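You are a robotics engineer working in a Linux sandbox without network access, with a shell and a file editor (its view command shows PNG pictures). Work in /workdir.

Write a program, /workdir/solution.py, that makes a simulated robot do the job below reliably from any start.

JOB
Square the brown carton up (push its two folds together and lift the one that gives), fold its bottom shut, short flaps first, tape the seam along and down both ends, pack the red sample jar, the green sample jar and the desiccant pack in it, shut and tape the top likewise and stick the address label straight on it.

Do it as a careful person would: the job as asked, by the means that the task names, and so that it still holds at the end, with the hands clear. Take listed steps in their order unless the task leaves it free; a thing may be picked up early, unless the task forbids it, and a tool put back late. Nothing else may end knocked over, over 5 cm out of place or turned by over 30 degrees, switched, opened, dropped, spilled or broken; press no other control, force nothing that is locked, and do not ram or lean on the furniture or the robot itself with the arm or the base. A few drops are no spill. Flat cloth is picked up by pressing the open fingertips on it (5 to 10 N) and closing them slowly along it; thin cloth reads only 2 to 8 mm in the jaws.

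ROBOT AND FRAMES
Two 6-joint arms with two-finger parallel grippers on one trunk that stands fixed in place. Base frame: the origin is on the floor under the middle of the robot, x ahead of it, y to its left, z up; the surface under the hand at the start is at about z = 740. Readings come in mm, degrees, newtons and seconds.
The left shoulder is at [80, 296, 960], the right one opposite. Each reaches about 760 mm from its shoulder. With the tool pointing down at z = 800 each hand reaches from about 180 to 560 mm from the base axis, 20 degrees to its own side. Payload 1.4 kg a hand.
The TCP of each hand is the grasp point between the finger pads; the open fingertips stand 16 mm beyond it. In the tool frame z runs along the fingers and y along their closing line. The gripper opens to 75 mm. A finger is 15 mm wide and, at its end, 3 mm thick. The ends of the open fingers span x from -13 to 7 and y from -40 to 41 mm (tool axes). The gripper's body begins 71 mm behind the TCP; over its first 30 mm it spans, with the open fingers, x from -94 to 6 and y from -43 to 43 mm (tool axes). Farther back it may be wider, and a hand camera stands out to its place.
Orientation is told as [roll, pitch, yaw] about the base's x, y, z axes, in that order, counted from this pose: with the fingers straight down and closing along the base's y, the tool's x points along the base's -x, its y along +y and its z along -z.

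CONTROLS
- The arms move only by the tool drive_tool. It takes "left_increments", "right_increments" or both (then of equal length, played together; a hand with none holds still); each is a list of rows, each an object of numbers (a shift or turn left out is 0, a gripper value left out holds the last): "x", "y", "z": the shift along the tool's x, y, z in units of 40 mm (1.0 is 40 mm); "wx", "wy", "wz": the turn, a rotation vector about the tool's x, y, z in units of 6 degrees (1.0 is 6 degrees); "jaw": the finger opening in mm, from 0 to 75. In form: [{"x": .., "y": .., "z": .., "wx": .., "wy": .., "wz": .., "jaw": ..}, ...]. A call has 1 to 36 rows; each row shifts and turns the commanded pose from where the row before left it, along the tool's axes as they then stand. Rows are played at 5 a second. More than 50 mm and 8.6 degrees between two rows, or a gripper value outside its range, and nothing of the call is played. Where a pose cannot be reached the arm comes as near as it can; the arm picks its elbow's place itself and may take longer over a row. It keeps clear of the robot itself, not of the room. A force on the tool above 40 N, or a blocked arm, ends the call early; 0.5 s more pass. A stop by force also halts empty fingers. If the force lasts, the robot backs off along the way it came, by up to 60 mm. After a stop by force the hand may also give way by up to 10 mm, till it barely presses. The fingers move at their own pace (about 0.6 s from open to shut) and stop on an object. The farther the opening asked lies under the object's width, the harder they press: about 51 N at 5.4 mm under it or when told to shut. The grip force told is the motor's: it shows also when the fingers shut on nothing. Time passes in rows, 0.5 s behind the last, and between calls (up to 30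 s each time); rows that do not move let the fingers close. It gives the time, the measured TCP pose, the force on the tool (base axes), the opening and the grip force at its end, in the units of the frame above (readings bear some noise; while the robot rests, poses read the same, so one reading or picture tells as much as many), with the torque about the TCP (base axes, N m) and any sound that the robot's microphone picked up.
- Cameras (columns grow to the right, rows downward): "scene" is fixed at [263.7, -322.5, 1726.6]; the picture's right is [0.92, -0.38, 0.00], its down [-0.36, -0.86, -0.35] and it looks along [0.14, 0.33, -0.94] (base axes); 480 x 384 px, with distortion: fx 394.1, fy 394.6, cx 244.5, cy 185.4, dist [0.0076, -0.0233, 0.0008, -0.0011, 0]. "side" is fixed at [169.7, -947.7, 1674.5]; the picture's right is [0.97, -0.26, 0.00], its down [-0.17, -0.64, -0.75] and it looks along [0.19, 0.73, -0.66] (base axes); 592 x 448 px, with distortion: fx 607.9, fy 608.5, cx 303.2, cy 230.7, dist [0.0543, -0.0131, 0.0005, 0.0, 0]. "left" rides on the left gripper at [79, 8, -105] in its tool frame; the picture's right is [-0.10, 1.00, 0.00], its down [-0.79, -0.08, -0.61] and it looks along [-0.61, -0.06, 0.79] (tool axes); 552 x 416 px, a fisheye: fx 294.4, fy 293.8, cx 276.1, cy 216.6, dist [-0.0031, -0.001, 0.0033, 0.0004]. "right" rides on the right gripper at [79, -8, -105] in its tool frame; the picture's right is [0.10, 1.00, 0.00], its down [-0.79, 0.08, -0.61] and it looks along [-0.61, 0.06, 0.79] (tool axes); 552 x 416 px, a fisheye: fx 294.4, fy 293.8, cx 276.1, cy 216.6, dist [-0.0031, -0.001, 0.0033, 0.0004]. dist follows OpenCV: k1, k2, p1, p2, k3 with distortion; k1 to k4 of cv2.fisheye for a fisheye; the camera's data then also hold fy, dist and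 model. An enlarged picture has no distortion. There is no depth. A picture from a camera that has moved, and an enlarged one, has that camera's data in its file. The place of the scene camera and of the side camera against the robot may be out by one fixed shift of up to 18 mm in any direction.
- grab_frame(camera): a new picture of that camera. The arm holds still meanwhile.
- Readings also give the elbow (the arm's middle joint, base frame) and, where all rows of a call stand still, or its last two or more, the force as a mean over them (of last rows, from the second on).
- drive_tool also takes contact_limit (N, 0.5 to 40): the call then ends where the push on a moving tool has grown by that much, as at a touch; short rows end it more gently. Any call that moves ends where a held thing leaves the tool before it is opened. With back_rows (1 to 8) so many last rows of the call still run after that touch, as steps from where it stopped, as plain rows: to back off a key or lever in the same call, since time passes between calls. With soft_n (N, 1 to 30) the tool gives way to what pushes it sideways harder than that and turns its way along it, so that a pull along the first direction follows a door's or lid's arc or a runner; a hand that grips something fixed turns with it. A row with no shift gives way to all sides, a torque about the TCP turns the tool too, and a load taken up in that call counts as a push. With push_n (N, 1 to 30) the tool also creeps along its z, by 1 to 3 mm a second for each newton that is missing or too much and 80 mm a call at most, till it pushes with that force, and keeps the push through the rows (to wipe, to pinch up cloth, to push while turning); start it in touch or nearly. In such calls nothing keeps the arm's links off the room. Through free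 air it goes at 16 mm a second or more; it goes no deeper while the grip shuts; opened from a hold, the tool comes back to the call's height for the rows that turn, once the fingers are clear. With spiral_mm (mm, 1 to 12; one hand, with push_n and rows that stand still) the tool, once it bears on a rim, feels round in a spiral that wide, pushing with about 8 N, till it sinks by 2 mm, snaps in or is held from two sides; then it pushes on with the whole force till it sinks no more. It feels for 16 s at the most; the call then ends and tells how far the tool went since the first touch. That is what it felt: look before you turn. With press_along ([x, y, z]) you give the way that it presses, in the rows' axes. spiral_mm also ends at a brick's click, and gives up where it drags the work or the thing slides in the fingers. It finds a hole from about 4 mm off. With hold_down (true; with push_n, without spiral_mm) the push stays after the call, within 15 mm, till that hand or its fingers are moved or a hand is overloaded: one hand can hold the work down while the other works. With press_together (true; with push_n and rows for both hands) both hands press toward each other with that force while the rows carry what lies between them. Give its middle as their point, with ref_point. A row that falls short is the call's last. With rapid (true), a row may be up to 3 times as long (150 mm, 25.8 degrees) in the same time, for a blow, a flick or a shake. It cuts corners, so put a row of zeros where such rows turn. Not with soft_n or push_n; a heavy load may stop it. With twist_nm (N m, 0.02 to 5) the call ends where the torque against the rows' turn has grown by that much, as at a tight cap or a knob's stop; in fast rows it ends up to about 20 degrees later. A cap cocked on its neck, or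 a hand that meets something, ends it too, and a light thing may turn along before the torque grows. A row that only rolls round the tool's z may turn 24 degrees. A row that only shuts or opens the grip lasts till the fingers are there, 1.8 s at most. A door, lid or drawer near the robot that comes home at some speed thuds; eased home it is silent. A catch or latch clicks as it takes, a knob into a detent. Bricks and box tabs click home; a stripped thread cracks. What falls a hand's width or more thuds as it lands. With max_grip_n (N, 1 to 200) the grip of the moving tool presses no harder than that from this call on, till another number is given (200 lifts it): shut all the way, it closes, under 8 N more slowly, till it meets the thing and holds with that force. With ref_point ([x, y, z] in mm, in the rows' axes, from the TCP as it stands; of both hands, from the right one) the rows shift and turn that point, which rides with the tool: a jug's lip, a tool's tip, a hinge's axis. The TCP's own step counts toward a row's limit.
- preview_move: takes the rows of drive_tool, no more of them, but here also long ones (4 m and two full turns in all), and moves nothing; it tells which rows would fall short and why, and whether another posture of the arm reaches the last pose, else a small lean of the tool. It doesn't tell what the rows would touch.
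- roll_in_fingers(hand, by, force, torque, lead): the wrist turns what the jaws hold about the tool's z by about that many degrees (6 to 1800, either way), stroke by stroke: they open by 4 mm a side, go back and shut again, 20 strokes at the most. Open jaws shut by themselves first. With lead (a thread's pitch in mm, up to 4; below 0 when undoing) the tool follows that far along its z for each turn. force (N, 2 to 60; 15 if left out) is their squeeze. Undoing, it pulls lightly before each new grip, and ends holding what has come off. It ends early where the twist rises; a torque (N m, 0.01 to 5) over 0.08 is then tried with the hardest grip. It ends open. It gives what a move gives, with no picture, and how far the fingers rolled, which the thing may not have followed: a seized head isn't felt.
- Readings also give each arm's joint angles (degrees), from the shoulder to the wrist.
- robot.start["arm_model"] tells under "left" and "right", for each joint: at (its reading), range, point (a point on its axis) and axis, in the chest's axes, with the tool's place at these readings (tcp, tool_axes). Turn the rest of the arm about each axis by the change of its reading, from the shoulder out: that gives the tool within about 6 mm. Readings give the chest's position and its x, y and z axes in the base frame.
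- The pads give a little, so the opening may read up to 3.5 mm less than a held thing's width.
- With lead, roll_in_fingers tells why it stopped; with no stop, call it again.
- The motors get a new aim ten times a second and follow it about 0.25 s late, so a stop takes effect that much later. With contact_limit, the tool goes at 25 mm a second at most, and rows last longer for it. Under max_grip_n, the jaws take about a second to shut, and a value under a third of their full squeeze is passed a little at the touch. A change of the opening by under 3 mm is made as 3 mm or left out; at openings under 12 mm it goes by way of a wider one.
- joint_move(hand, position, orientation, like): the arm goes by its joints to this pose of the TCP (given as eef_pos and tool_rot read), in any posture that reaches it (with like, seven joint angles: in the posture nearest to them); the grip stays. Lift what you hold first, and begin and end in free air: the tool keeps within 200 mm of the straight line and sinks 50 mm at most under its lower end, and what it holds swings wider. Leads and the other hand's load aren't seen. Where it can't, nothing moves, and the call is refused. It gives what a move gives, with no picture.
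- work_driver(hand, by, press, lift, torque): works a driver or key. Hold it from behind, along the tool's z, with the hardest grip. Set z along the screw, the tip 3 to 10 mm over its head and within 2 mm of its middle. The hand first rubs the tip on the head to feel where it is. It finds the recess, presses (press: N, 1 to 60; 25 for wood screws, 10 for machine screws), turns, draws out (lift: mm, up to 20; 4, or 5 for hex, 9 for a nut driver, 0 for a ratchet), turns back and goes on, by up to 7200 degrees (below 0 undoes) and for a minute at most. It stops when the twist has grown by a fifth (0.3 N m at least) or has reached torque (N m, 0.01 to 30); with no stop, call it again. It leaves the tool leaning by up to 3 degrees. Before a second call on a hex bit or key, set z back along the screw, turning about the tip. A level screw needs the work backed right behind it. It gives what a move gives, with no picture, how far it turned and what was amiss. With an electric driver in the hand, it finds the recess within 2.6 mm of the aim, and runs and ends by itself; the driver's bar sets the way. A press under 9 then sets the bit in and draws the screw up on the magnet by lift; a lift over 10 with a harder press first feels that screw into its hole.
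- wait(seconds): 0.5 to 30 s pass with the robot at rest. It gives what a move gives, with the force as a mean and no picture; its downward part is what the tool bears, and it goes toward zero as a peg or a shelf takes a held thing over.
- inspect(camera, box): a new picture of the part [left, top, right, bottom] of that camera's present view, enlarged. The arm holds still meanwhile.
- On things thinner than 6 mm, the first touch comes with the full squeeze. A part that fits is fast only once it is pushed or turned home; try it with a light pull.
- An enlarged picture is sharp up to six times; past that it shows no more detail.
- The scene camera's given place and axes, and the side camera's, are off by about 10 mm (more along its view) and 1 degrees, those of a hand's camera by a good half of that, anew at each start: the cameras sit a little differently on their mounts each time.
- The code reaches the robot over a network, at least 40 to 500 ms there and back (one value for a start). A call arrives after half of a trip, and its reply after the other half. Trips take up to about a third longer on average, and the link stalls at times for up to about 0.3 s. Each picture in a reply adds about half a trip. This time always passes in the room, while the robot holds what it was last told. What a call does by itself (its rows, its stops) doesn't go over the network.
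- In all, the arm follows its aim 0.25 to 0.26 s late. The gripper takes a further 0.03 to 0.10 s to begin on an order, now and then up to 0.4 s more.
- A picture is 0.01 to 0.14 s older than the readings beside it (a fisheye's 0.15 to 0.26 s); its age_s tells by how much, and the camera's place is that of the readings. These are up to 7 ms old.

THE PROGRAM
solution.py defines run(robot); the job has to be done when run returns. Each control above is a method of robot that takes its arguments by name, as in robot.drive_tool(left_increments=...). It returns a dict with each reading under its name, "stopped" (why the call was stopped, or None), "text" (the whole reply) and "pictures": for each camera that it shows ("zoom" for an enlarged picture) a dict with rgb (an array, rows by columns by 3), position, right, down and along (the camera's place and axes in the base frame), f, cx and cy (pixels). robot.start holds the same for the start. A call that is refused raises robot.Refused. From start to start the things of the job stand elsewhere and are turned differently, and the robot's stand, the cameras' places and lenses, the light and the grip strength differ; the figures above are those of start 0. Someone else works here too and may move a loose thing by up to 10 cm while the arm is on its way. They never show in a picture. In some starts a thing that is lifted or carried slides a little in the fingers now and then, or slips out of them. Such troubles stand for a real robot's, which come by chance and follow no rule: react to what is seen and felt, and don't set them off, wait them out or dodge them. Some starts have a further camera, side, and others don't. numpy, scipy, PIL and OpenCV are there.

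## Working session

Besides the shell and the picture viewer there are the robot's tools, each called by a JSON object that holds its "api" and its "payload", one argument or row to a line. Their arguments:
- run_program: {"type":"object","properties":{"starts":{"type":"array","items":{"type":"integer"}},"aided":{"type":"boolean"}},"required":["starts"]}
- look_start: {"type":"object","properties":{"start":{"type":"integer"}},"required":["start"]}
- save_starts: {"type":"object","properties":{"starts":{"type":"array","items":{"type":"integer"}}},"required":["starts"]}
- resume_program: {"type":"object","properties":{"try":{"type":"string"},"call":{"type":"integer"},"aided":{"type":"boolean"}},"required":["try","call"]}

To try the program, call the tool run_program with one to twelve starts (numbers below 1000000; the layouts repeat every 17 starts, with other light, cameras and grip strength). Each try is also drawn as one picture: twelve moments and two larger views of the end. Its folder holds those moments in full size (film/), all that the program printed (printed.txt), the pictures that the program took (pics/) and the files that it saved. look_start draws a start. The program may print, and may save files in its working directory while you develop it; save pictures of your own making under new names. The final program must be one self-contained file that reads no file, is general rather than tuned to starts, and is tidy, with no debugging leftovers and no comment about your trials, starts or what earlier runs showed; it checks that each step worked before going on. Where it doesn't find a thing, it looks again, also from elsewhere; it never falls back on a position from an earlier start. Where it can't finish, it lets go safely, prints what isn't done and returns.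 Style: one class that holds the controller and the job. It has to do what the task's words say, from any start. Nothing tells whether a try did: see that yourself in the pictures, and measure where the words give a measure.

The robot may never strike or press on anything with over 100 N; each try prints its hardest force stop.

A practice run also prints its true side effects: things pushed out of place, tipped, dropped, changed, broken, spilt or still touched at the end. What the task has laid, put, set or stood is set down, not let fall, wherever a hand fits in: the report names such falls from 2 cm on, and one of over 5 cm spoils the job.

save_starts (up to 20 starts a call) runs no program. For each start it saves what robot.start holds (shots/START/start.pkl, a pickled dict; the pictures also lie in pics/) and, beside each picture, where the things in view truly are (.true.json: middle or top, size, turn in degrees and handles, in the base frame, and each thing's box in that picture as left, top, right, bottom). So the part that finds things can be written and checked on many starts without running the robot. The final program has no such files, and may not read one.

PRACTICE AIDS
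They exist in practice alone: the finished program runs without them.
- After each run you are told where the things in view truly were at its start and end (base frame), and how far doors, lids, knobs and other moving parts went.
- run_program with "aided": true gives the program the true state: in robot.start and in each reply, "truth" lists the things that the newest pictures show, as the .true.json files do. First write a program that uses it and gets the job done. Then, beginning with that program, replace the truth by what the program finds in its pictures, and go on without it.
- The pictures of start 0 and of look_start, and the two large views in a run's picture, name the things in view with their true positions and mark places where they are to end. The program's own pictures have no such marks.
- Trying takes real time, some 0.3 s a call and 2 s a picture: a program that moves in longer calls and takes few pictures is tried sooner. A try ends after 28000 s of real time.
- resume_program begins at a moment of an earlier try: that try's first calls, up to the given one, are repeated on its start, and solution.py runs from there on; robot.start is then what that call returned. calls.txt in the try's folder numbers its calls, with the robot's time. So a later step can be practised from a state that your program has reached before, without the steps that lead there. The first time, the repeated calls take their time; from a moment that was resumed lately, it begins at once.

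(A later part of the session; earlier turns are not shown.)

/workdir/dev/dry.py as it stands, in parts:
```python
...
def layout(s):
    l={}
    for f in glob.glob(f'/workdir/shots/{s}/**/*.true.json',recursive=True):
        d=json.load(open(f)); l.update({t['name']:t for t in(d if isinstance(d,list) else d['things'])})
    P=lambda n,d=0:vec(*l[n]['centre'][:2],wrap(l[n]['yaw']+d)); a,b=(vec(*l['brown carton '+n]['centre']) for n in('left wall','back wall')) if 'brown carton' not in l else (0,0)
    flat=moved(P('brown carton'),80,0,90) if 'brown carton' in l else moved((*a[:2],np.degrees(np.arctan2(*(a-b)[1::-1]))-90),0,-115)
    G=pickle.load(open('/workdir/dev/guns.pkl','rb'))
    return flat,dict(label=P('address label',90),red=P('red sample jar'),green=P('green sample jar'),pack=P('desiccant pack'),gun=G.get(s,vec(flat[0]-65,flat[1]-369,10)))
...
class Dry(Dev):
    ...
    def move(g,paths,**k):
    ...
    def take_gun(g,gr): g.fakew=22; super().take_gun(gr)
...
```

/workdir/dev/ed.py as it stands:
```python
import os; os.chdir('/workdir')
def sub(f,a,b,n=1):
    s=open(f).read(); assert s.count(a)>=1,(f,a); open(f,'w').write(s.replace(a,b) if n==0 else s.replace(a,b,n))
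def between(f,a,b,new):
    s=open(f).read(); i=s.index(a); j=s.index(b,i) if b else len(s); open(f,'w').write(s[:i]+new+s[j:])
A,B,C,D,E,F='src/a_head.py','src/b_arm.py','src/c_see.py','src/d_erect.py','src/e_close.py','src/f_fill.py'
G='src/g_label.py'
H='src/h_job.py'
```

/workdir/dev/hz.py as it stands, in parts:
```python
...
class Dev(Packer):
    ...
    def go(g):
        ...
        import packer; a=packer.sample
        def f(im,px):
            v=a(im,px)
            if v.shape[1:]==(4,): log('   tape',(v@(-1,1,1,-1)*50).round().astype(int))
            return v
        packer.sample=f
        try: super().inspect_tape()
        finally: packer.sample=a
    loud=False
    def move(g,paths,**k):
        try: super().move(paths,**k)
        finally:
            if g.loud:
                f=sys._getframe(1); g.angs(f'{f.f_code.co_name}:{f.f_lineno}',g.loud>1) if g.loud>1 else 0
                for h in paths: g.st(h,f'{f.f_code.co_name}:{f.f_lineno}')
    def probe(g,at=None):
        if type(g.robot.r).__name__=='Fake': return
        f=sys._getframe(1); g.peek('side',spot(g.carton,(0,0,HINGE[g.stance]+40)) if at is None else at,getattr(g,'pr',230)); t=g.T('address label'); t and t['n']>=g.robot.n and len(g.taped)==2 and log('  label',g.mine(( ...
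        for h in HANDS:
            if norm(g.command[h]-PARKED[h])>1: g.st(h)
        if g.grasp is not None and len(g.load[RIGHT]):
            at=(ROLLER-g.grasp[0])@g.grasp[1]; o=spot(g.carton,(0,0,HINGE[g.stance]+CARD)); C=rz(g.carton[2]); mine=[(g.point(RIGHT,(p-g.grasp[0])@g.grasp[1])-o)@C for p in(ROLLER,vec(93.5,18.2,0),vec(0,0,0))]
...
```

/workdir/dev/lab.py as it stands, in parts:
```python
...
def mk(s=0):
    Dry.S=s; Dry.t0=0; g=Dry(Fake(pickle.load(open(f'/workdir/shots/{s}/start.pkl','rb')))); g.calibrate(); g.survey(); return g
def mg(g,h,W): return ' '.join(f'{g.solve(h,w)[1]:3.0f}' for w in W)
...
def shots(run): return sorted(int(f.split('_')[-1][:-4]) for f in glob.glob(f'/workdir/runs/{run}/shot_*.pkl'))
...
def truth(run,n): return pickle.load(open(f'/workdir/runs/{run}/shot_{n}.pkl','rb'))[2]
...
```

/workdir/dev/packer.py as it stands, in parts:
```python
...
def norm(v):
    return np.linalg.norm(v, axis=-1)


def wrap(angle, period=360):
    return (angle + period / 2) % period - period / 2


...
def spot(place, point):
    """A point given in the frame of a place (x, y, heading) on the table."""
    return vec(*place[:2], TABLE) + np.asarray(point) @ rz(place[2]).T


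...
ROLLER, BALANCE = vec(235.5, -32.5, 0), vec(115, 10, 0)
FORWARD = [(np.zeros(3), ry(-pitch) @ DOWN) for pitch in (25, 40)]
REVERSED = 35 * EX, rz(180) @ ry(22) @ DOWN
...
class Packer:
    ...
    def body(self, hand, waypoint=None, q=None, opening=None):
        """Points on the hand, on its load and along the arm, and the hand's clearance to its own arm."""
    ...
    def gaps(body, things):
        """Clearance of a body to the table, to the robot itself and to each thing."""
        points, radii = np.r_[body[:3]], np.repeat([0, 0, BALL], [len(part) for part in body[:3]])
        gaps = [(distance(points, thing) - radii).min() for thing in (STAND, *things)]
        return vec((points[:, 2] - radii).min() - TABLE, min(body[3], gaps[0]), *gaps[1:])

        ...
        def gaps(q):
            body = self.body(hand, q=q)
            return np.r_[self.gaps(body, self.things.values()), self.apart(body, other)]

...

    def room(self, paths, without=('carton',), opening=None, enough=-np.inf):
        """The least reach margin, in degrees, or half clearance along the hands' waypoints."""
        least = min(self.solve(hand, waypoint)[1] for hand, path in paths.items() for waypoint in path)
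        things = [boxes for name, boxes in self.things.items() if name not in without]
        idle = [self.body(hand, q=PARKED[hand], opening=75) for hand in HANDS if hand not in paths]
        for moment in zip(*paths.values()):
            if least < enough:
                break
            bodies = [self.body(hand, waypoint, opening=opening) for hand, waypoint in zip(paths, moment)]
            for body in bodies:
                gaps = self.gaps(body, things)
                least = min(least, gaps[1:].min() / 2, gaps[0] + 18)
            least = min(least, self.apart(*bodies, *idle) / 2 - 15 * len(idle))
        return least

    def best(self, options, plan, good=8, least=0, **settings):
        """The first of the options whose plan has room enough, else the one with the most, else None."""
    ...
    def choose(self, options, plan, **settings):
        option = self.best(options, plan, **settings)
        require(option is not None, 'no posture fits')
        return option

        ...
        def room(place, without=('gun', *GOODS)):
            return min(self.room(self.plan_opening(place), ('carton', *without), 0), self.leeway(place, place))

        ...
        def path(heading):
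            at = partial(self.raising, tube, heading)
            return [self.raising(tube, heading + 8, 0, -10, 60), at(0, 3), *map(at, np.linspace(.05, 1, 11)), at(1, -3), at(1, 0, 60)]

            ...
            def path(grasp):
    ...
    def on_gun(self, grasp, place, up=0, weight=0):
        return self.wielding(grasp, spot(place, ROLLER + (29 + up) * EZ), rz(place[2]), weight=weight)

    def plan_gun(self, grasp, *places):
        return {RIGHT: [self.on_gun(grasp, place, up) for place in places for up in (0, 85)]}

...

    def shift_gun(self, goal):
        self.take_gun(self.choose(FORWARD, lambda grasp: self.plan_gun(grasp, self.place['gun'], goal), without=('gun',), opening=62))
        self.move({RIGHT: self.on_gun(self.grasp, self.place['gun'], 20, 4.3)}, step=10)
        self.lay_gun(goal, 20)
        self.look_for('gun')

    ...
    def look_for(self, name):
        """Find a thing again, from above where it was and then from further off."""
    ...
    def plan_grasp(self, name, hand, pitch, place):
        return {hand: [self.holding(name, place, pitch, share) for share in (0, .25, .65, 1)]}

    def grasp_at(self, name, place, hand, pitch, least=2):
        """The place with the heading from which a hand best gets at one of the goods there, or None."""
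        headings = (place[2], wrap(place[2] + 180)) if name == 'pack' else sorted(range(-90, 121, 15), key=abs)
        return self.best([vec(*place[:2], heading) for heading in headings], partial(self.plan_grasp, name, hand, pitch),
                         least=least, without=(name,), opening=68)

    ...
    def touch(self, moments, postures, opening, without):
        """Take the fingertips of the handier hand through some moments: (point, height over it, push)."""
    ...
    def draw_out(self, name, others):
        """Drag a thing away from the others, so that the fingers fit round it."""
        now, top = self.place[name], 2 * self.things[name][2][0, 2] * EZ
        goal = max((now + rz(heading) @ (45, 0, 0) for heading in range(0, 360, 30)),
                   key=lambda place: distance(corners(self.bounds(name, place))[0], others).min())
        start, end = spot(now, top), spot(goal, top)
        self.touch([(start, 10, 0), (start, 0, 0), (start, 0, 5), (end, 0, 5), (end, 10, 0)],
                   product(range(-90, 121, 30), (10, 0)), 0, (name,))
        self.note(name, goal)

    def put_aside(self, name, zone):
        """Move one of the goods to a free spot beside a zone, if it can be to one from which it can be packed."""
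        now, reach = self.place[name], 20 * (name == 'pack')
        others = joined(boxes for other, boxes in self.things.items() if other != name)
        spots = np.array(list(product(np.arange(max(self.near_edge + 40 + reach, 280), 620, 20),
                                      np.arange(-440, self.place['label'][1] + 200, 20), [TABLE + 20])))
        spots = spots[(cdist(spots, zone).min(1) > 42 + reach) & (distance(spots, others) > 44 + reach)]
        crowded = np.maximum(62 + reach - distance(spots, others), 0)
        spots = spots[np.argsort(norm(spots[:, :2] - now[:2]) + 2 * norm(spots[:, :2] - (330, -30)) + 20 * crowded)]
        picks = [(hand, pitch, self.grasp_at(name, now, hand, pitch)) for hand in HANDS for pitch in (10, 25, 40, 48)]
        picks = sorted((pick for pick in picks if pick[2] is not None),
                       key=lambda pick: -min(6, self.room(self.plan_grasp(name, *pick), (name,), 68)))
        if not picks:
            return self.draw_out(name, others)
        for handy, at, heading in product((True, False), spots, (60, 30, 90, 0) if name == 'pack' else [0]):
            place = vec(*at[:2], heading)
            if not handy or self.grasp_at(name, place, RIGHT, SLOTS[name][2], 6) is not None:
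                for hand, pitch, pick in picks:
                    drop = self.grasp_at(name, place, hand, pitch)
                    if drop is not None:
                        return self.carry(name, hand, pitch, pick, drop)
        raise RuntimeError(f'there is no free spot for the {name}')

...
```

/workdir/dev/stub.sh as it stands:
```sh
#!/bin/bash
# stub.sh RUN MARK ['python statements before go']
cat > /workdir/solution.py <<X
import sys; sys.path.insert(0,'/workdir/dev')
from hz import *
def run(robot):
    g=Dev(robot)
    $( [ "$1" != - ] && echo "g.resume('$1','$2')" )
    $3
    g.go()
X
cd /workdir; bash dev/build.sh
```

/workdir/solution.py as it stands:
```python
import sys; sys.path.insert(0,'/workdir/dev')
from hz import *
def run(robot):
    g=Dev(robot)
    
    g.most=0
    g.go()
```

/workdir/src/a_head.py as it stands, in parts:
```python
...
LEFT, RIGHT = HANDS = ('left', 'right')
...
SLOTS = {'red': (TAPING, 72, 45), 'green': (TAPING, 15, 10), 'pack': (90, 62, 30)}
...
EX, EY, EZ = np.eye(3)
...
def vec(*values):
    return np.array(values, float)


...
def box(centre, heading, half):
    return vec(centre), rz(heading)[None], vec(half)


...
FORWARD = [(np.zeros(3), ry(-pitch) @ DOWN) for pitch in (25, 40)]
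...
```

```bash
cd /workdir; cat dev/dry.py; grep -A12 "start 2" /tmp/dry1.txt | head -8 | cut -c1-200;  sed -n '/start 15/,/start 16/p' /tmp/dry2.txt | cut -c1-200 | tail -12
```

```text
"python3 dry.py STARTS : runs solution.py on the kinematic stand-in, believing what is expected"
import sys,os,glob,json,importlib; sys.path[:0]=['/workdir/dev','/workdir']; os.makedirs('/tmp/dry',exist_ok=True); os.chdir('/tmp/dry')
import hz,packer
from hz import *
from fake import Fake
def layout(s):
    l={}
    for f in glob.glob(f'/workdir/shots/{s}/**/*.true.json',recursive=True):
        d=json.load(open(f)); l.update({t['name']:t for t in(d if isinstance(d,list) else d['things'])})
    P=lambda n,d=0:vec(*l[n]['centre'][:2],wrap(l[n]['yaw']+d)); a,b=(vec(*l['brown carton '+n]['centre']) for n in('left wall','back wall')) if 'brown carton' not in l else (0,0)
    flat=moved(P('brown carton'),80,0,90) if 'brown carton' in l else moved((*a[:2],np.degrees(np.arctan2(*(a-b)[1::-1]))-90),0,-115)
    G=pickle.load(open('/workdir/dev/guns.pkl','rb'))
    return flat,dict(label=P('address label',90),red=P('red sample jar'),green=P('green sample jar'),pack=P('desiccant pack'),gun=G.get(s,vec(flat[0]-65,flat[1]-369,10)))
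AP=int(os.environ.get('AP',12))
class Dry(Dev):
    S=0
    def calibrate(g):
        if os.environ.get('J'): J=np.random.default_rng(g.S+int(os.environ['J'])*77); g.offset={h:J.choice((-1,1),6)*J.uniform((.3,.3,.3,1.5,1.5,1.5),(2,2,2.5,4.2,4.2,4.2)) for h in HANDS}; g.resync()
        g.park(); g.carton=np.r_[layout(g.S)[0],2,0,0,0,0]; g.note_placard(g.carton); g.near_edge=float(os.environ.get('EDGE',[214,280,376,222,316,268,265,265,255,315,205,315,265,365,315,285,315][g.S]))
    def survey(g):
        J=np.random.default_rng(g.S+int(os.environ.get('J',0))*100)
        for n,p in layout(g.S)[1].items(): g.note(n,p+(J.uniform(-1,1,3)*((40,40,20) if n=='gun' else (6,6,3)) if os.environ.get('J') else 0))
        g.surveyed()
    def shoot(g,n,*a): return {'name':n,'warm':0,'position':np.zeros(3)}
    def view(g,p): return p
    def find(g,name,camera,near=None): return g.place[name]
    def locate(g,*a,**k): g.park(); g.rival=None; g.expect()
    def glance(g,*a): pass
    def see_label(g,*a): return np.zeros(3)
    def next_step(g):
        s=Packer.next_step(g)
        if os.environ.get('V'): hz.log('->',s and s.__name__)
        return s
    def inspect_tape(g):
        g.cameras=[{'warm':0}]*3; a,b=packer.sample,packer.project; packer.project=lambda c,p:p; packer.sample=lambda im,p:np.tile([0,1,1,0],(len(p),1))
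        Packer.inspect_tape(g); packer.sample,packer.project=a,b
    def angs(g,*a,**k): pass
    def st(g,*a): pass
    def mark(g,name,quiet=False):
        if name in('failed','end') or os.environ.get('V'): hz.log(f'== {name} call {g.robot.n} t={g.robot.t} cpu={time.process_time()-g.t0:.0f}')
    def move(g,paths,**k):
        def off(h,w): return norm(forward(h,g.solve(h,w)[0])[0]-forward(h,g.solve(h,(*w[:2],np.zeros(6)))[0])[0])
        for h,p in paths.items():
            o=[off(h,w) for w in (p if isinstance(p,list) else [p])]; f=sys._getframe(1)
            if max(o)-off(h,g.target[h])>85 or o[-1]>102: hz.log('  OFFSET',f.f_code.co_name,f.f_lineno,h,round(off(h,g.target[h])),round(max(o)),round(o[-1]))
        P={h:[g.target[h]]+(p if isinstance(p,list) else [p]) for h,p in paths.items()}; worst={}; names=[n for n in g.things if n!='carton']; f=sys._getframe(1)
        for i in range(len(P[h])-1):
            for u in(.33,.67,1):
                W={h:(p[i][0]+(p[i+1][0]-p[i][0])*u,p[i][1]@turned(rotvec(p[i][1].T@p[i+1][1])*u),p[i][2]+(p[i+1][2]-p[i][2])*u) for h,p in P.items()}
                W={h:W.get(h,g.target[h]) for h in HANDS}; B={h:g.body(h,W[h]) for h in HANDS}; Q={h:g.solve(h,W[h])[0] for h in HANDS}; o=g.offset; g.offset={h:np.zeros(6) for h in HANDS}; C=[g.body(h,q=Q[h]) for h in HANDS]; g.offset=o
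                for key,v in [('hla'[u]+'hla'[w],cdist(B[LEFT][u],B[RIGHT][w]).min(initial=999)-(0,0,45)[u]-(0,0,45)[w]-5) for u in range(3) for w in range(3)]+[('HLA'[u]+'HLA'[w],cdist(C[0][u],C[1][w]).min()-(7,-5,66)[u]-(7,-5,66)[w]) for u in(0,2) for w in(0,2)]+[(h[0]+':'+n,v) for h in paths for n,v in zip(['self']+names,g.gaps(B[h],[g.things[n] for n in names])[1:])]+[(h[0]+':reach',g.solve(h,W[h])[1]) for h in paths]: worst[key]=min(worst.get(key,99),round(v))
        worst={k:v for k,v in worst.items() if v<5 and not(f.f_code.co_name in('carry','set_down','take_gun','lay_gun','take_label') and k[2:] in(f.f_locals.get('name','gun' if 'gun' in f.f_code.co_name else 'feeder'),))}
        if worst: hz.log('  tight',f.f_code.co_name,f.f_lineno,worst)
        Packer.move(g,paths,**k)
    def point(g,h,at=TIP): t=g.target[h]; return t[0]+t[1]@at
    def miss(g,h): return 0
    def width(g,h): return g.fakew
    def pinch_card(g,h): g.grip(h,0)
    def carry(g,*a): g.fakew=48; hz.log(' carry',a[0],a[1][0]+str(a[2]),*a[3:5] if os.environ.get('V') else [a[4][:2].round()]); super().carry(*a)
    def take_gun(g,gr): g.fakew=22; super().take_gun(gr)
    def shift_gun(g,p): hz.log(' gun',g.place['gun'],p); super().shift_gun(p)
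    def probe(g,*a): pass
    def sight_gun(g,l): pass
    def drag(g,p): hz.log(' drag',g.carton[:3],p); super().drag(p)
    def grip(g,h,w,**k): super().grip(h,w,**k)
if __name__=='__main__':
    hz.Dev=Dry; hz.log=lambda *a:print(*a); import solution
    for s in(range(17) if sys.argv[1]=='all' else map(int,sys.argv[1].split(','))):
        print('-- start',s,flush=True); Dry.S=s; Dry.t0=time.process_time(); solution.run(Fake(pickle.load(open(f'/workdir/shots/{s}/start.pkl','rb'))))
-- start 2
 gun [ 530.3 -612.8   42. ] [ 486.  -632.8   25. ]
#3 TROUBLE no posture fits open_flat:1198 make_room:1091 ready_gun:1437 shift_gun:61 shift_gun:1409 choose:544 require:51
halted
== end call 3 t=10 cpu=2
-- start 3
 gun [ 324.1 -485.2   -7.6] [ 280.  -645.2   10. ]
 carry pack l25 [342. 180.]
  OFFSET open_tube 1157 right 66 135 135
  OFFSET fold_pair 1296 left 0 92 92
 gun [ 391.4 -567.9    7.2] [ 415.  -607.9   35. ]
  OFFSET tape 1461 left 0 91 91
  OFFSET tape 1483 left 0 87 87
 carry red r45 [ 537. -159.]
 carry green l40 [325.  20.]
 carry green r10 [ 492. -124.]
#200 TROUBLE no posture fits pack:1672 put_aside:1651 draw_out:1634 touch:1623 choose:544 require:51
halted
== end call 200 t=607 cpu=20
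-- start 16
```

```bash
cd /workdir; cat > /tmp/a.py <<'X'
import sys,os; sys.path.insert(0,"/workdir/dev"); os.environ['J']='1'
from lab import *
g=mk(2); print(g.place['gun'])
for dx,dy,dh in ((0,0,0),(60,-60,0),(60,-60,-30),(90,0,0),(0,-90,0),(60,-60,30)):
  p=g.place['gun']+(dx,dy,dh); o=[]
  for sh,pitch in ((0,25),(0,40),(0,48),(-35,40),(-35,48)):
    gr=(sh*EX,ry(-pitch)@DOWN); P=g.plan_gun(gr,p)[RIGHT]; o.append(mg(g,RIGHT,P))
  print(p,*o,sep=' | ')
g=mk(15); print(g.place,g.near_edge,g.stations)
p=g.place['pack']
for h in HANDS:
  for pitch in (10,25,40,48):
    for hd in (p[2],wrap(p[2]+180)):
        P=g.plan_grasp('pack',h,pitch,vec(*p[:2],hd)); print(h,pitch,round(hd),mg(g,h,P[h]),round(g.room(P,('pack','red','green'),68)))
for s in range(17): print(s,layout(s)[1]['gun'],layout(s)[1]['pack'],layout(s)[1]['label'])
X
python3 /tmp/a.py
```

```text
[ 530.3 -612.8   42. ]
[ 530.3 -612.8   42. ] | -18 -32 |  -9 -22 |  -8 -18 | -10 -23 | -10 -21
[ 590.3 -672.8   42. ] | -102 -115 | -94 -105 | -92 -101 | -94 -105 | -94 -104
[ 590.3 -672.8   12. ] | -72 -85 | -32 -43 | -12 -21 | -13 -24 |   6  -8
[ 620.3 -612.8   42. ] | -89 -102 | -74 -85 | -67 -77 | -70 -82 | -66 -76
[ 530.3 -702.8   42. ] | -79 -93 | -78 -90 | -80 -90 | -82 -94 | -87 -96
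[ 590.3 -672.8   72. ] | -135 -147 | -161 -171 | -177 -185 | -178 -187 | -195 -202
{'label': array([540.4, 219.2,  -0.7]), 'red': array([ 338.9,  156. , -139.3]), 'green': array([441.5, 200.9, -29.7]), 'pack': array([475.2,  95.8,  25.1]), 'gun': array([ 391.4, -567.9,    7.2])} 285.0 {90: array([ 455., -160.,   90.]), -35: array([ 455., -130.,  -35.]), -40: array([ 540., -150.,  -40.])}
left 10 25  44  42  37  33 2
left 10 -155  -9  -9  -9  -9 -9
left 25 25  60  57  52  48 4
left 25 -155 -15 -15 -15 -15 -15
left 40 25  52  52  52  52 5
left 40 -155 -30 -30 -33 -36 -36
left 48 25  44  44  44  44 5
left 48 -155 -53 -54 -55 -57 -57
right 10 25 -21 -22 -26 -31 -31
right 10 -155 -58 -59 -63 -67 -67
right 25 25  40  38  34  29 4
right 25 -155 -118 -119 -122 -126 -126
right 40 25  65  66  65  64 5
right 40 -155 -174 -175 -176 -179 -179
right 48 25  67  69  69  69 5
right 48 -155 -202 -202 -203 -204 -204
0 [ 347. -519.   10.] [ 430.  304. -174.] [527. 190.   0.]
1 [ 454.4 -568.    10. ] [395. 102.  -1.] [571. 132.  11.]
2 [ 508. -616.   25.] [564.   8. 129.] [703.  62. -33.]
3 [ 329. -522.    0.] [374.  79.  29.] [514. 126. -22.]
4 [ 450.8 -539.7   10. ] [395. 160.   4.] [614. 110.  14.]
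5 [ 397. -569.   10.] [314. 248.  79.] [577. 140.   0.]
6 [ 477.5 -559.1   10. ] [393. 156. 158.] [574. 134.   2.]
7 [ 358. -624.   10.] [485.  42.  97.] [577.  40.   0.]
8 [ 333.4 -544.5   10. ] [444. 124. 101.] [598. 135.  28.]
9 [ 431.  -647.7   10. ] [428.  -8.  50.] [582.  83.  16.]
10 [ 378. -419.    2.] [322. 253. -69.] [459. 185.  -7.]
11 [ 447. -569.   10.] [530. 259. 138.] [627. 140.   0.]
12 [ 384. -557.   15.] [381. 156. -98.] [569.  68. -19.]
13 [ 447. -669.   10.] [499.  64. -16.] [627.  40.   0.]
14 [ 426.1 -483.8   10. ] [417. 257. -98.] [673. 240.  -7.]
15 [ 394.7 -538.3   10. ] [476. 100.  27.] [538. 218.  -1.]
16 [ 447. -619.   10.] [524. 170.  40.] [627.  90.   0.]
```

```bash
cd /workdir; cat > /tmp/a.py <<'X'
import sys,os; sys.path.insert(0,"/workdir/dev"); os.environ['J']='1'
from lab import *
g=mk(15); hz.log=lambda *a:None; g.most=0; g.go()
print(g.carton,g.place,list(g.things),g.packed)
p=g.place['pack']; names=[n for n in g.things if n!='pack']
for h in HANDS:
  for pitch in (10,25,40):
        P=g.plan_grasp('pack',h,pitch,p); print(h,pitch,mg(g,h,P[h]),np.min([g.gaps(g.body(h,w,opening=68),[g.things[n] for n in names]) for w in P[h]],0).round(),g.room(P,('pack',),68))
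print(names)
X
python3 /tmp/a.py | tail -9
```

```text
[ 455. -160.   90.   90.    0.    0.    0.    0.] {'label': array([540.4, 219.2,  -0.7]), 'red': array([ 536.7, -159.3,  -38. ]), 'green': array([ 491.8, -124.2,  -38. ]), 'pack': array([565.,  80.,  60.]), 'gun': array([ 415. , -607.9,   35. ])} ['wall', 'placard', 'feeder', 'carton', 'pack', 'gun'] ['red', 'green']
left 10 -15 -16 -20 -25 [  3.  58. 236.  49.   3.  -2. 408.] -25.07027546210429
left 25 -12 -14 -18 -22 [  3.  58. 238.  64.  21.  -0. 383.] -22.424040085465663
left 40 -16 -18 -21 -25 [  4.  58. 239.  71.  34.  -1. 374.] -24.62288333226934
right 10 -79 -81 -84 -89 [ -2.  58. 447.  93.  43.  -1. 359.] -88.62944960331185
right 25 -21 -22 -26 -30 [  2.  58. 429.  70.  32.  -2. 366.] -30.077250648505924
right 40  34  33  31  27 [  4.  58. 437.  59.  43.  -2. 364.] -0.8436421773243268
['wall', 'placard', 'feeder', 'carton', 'gun']
```

```bash
cd /workdir; cat > /tmp/e.py <<'X'
import sys; sys.path.insert(0,'/workdir/dev')
from ed import *
sub(B,"opening=None, enough=-np.inf):","opening=None, enough=-np.inf, beside=()):")
sub(B,"things = [boxes for name, boxes in self.things.items() if name not in without]","things = [*beside, *(boxes for name, boxes in self.things.items() if name not in without)]")
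sub(F,"def grasp_at(self, name, place, hand, pitch, least=2):","def grasp_at(self, name, place, hand, pitch, least=2, beside=()):")
sub(F,"least=least, without=(name,), opening=68)","least=least, without=(name,), opening=68, beside=beside)")
sub(F,"""            return self.draw_out(name, others)
""","""            return self.draw_out(name, others)
        station = self.stations[SLOTS[name][0]]
        carton = box(spot(station, 92 * EZ), station[2], (119, 84, 92))
""")
sub(F,"SLOTS[name][2], 6) is not None","SLOTS[name][2], 6, [carton]) is not None")
sub(F,"product(range(-90, 121, 30), (10, 0)), 0, (name,))","[(heading, pitch) for pitch in (10, 0, 30) for heading in range(-90, 121, 30)], 0, (name,))")
sub(E,"""    def shift_gun(self, goal):
        self.take_gun(self.choose(FORWARD, lambda grasp: self.plan_gun(grasp, self.place['gun'], goal), without=('gun',), opening=62))
        self.move({RIGHT: self.on_gun(self.grasp, self.place['gun'], 20, 4.3)}, step=10)
""","""    def swing_gun(self):
        \"\"\"Push the end of the handle round toward the robot.\"\"\"
        start, end = (spot(self.place['gun'], point) for point in ((-40, -35, 28), (-25, 65, 28)))
        self.touch([(start, 40, 0), (start, 0, 0), (end, 0, 0), (end, 40, 0)], product((-30, 0, -60), (25, 45)), 0, ('gun',))
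        self.look_for('gun')

    def shift_gun(self, goal):
        def plan(grasp):
            return self.plan_gun(grasp, self.place['gun'], goal)

        if self.best(FORWARD, plan, without=('gun',), opening=62) is None:
            self.swing_gun()
        self.take_gun(self.choose(FORWARD, plan, without=('gun',), opening=62))
        self.move({RIGHT: self.on_gun(self.grasp, self.place['gun'], 20, 4.3)}, step=10)
""")
sub(A,"for pitch in (25, 40)]","for pitch in (25, 40, 48)]")
X
python3 /tmp/e.py; bash dev/stub.sh - - "g.most=0"; J=1 python3 dev/dry.py 15 | tail -8 | cut -c1-200; python3 - <<'X'
import sys,pickle,glob
sys.path.insert(0,'/workdir/dev')
from lab import *
for run in sorted(glob.glob('/workdir/runs/0[89][049]_start*')+glob.glob('/workdir/runs/044_*')):
    r=run.split('/')[-1]; N=shots(r) if '044' not in r else []
    if not N: continue
    first={}; o=[]
    for n in N:
        if n>130: break
        for k,t in truth(r,n).items():
            if k in('blue tape gun','red sample jar','green sample jar','desiccant pack','carton'):
                p=vec(*t['centre'][:2],t['yaw'])
                if k in first and norm(p-first[k])>8 and k not in [x[0] for x in o]: o.append((k,n,(p-first[k]).round()))
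                first.setdefault(k,p)
    print(r,*[f'{k[:5]}@{n}{d}' for k,n,d in o if n<75])
X
```

```text
 carry pack r30 [455. -98.]
  OFFSET fold_pair 1296 left 0 93 93
  OFFSET tape 1472 left 0 97 97
  OFFSET tape 1494 left 0 89 89
  tight stick_label 1749 {'HH': -1}
 gun [ 415.  -607.9   35. ] [ 391.4 -567.9    7.2]
The carton is packed, taped and labelled.
== end call 332 t=1052 cpu=30
089_start0 blue @58[ -11. -101.   15.] carto@67[ 41. -54.   0.]
089_start1 red s@60[ 12. 379.   0.] desic@72[102. 170.  58.]
089_start2 green@58[21. 64.  1.] desic@70[-154.  227. -251.]
089_start3 blue @58[   5. -125.   11.] desic@73[-19. 100.  31.]
089_start4 green@61[ 153. -521.  -60.] carto@67[-65. -27.   4.]
089_start5 green@49[58. 13. -2.]
090_start10 blue @58[  87. -108.   23.] carto@67[  92. -107.   -3.]
090_start12 blue @58[  3. -45.   9.] green@74[ -55. -493.   16.]
090_start13 red s@59[-265.  228.  -75.] green@70[46. 81.  1.]
090_start2 green@58[-2. 65.  1.] desic@70[-133.  246. -250.]
090_start6
090_start7 red s@59[  2. 180.   0.] green@61[36. 51. 11.]
090_start8 desic@59[ -86.  149. -222.] carto@65[ 71. -15. -19.]
090_start9 red s@59[-16.  59.   0.] desic@71[128. 238.   8.]
```

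```bash
cd /workdir; J=1 python3 dev/dry.py 2 | head -4 | cut -c1-200; python3 - <<'X'
s=open('/workdir/dev/hz.py').read()
s=s.replace("    loud=False\n","""    loud=False
    def lock_tube(g):
        a=g.loud; g.loud=a or 1
        try: super().lock_tube()
        finally: g.loud=a
""")
open('/workdir/dev/hz.py','w').write(s)
X
bash dev/stub.sh - - "g.most=5"
```

```text
-- start 2
 gun [ 530.3 -612.8   42. ] [ 486.  -632.8   25. ]
  tight touch 1637 {'r:gun': -22}
#7 TROUBLE no posture fits open_flat:1198 make_room:1091 ready_gun:1448 shift_gun:61 shift_gun:1420 choose:544 require:51
```

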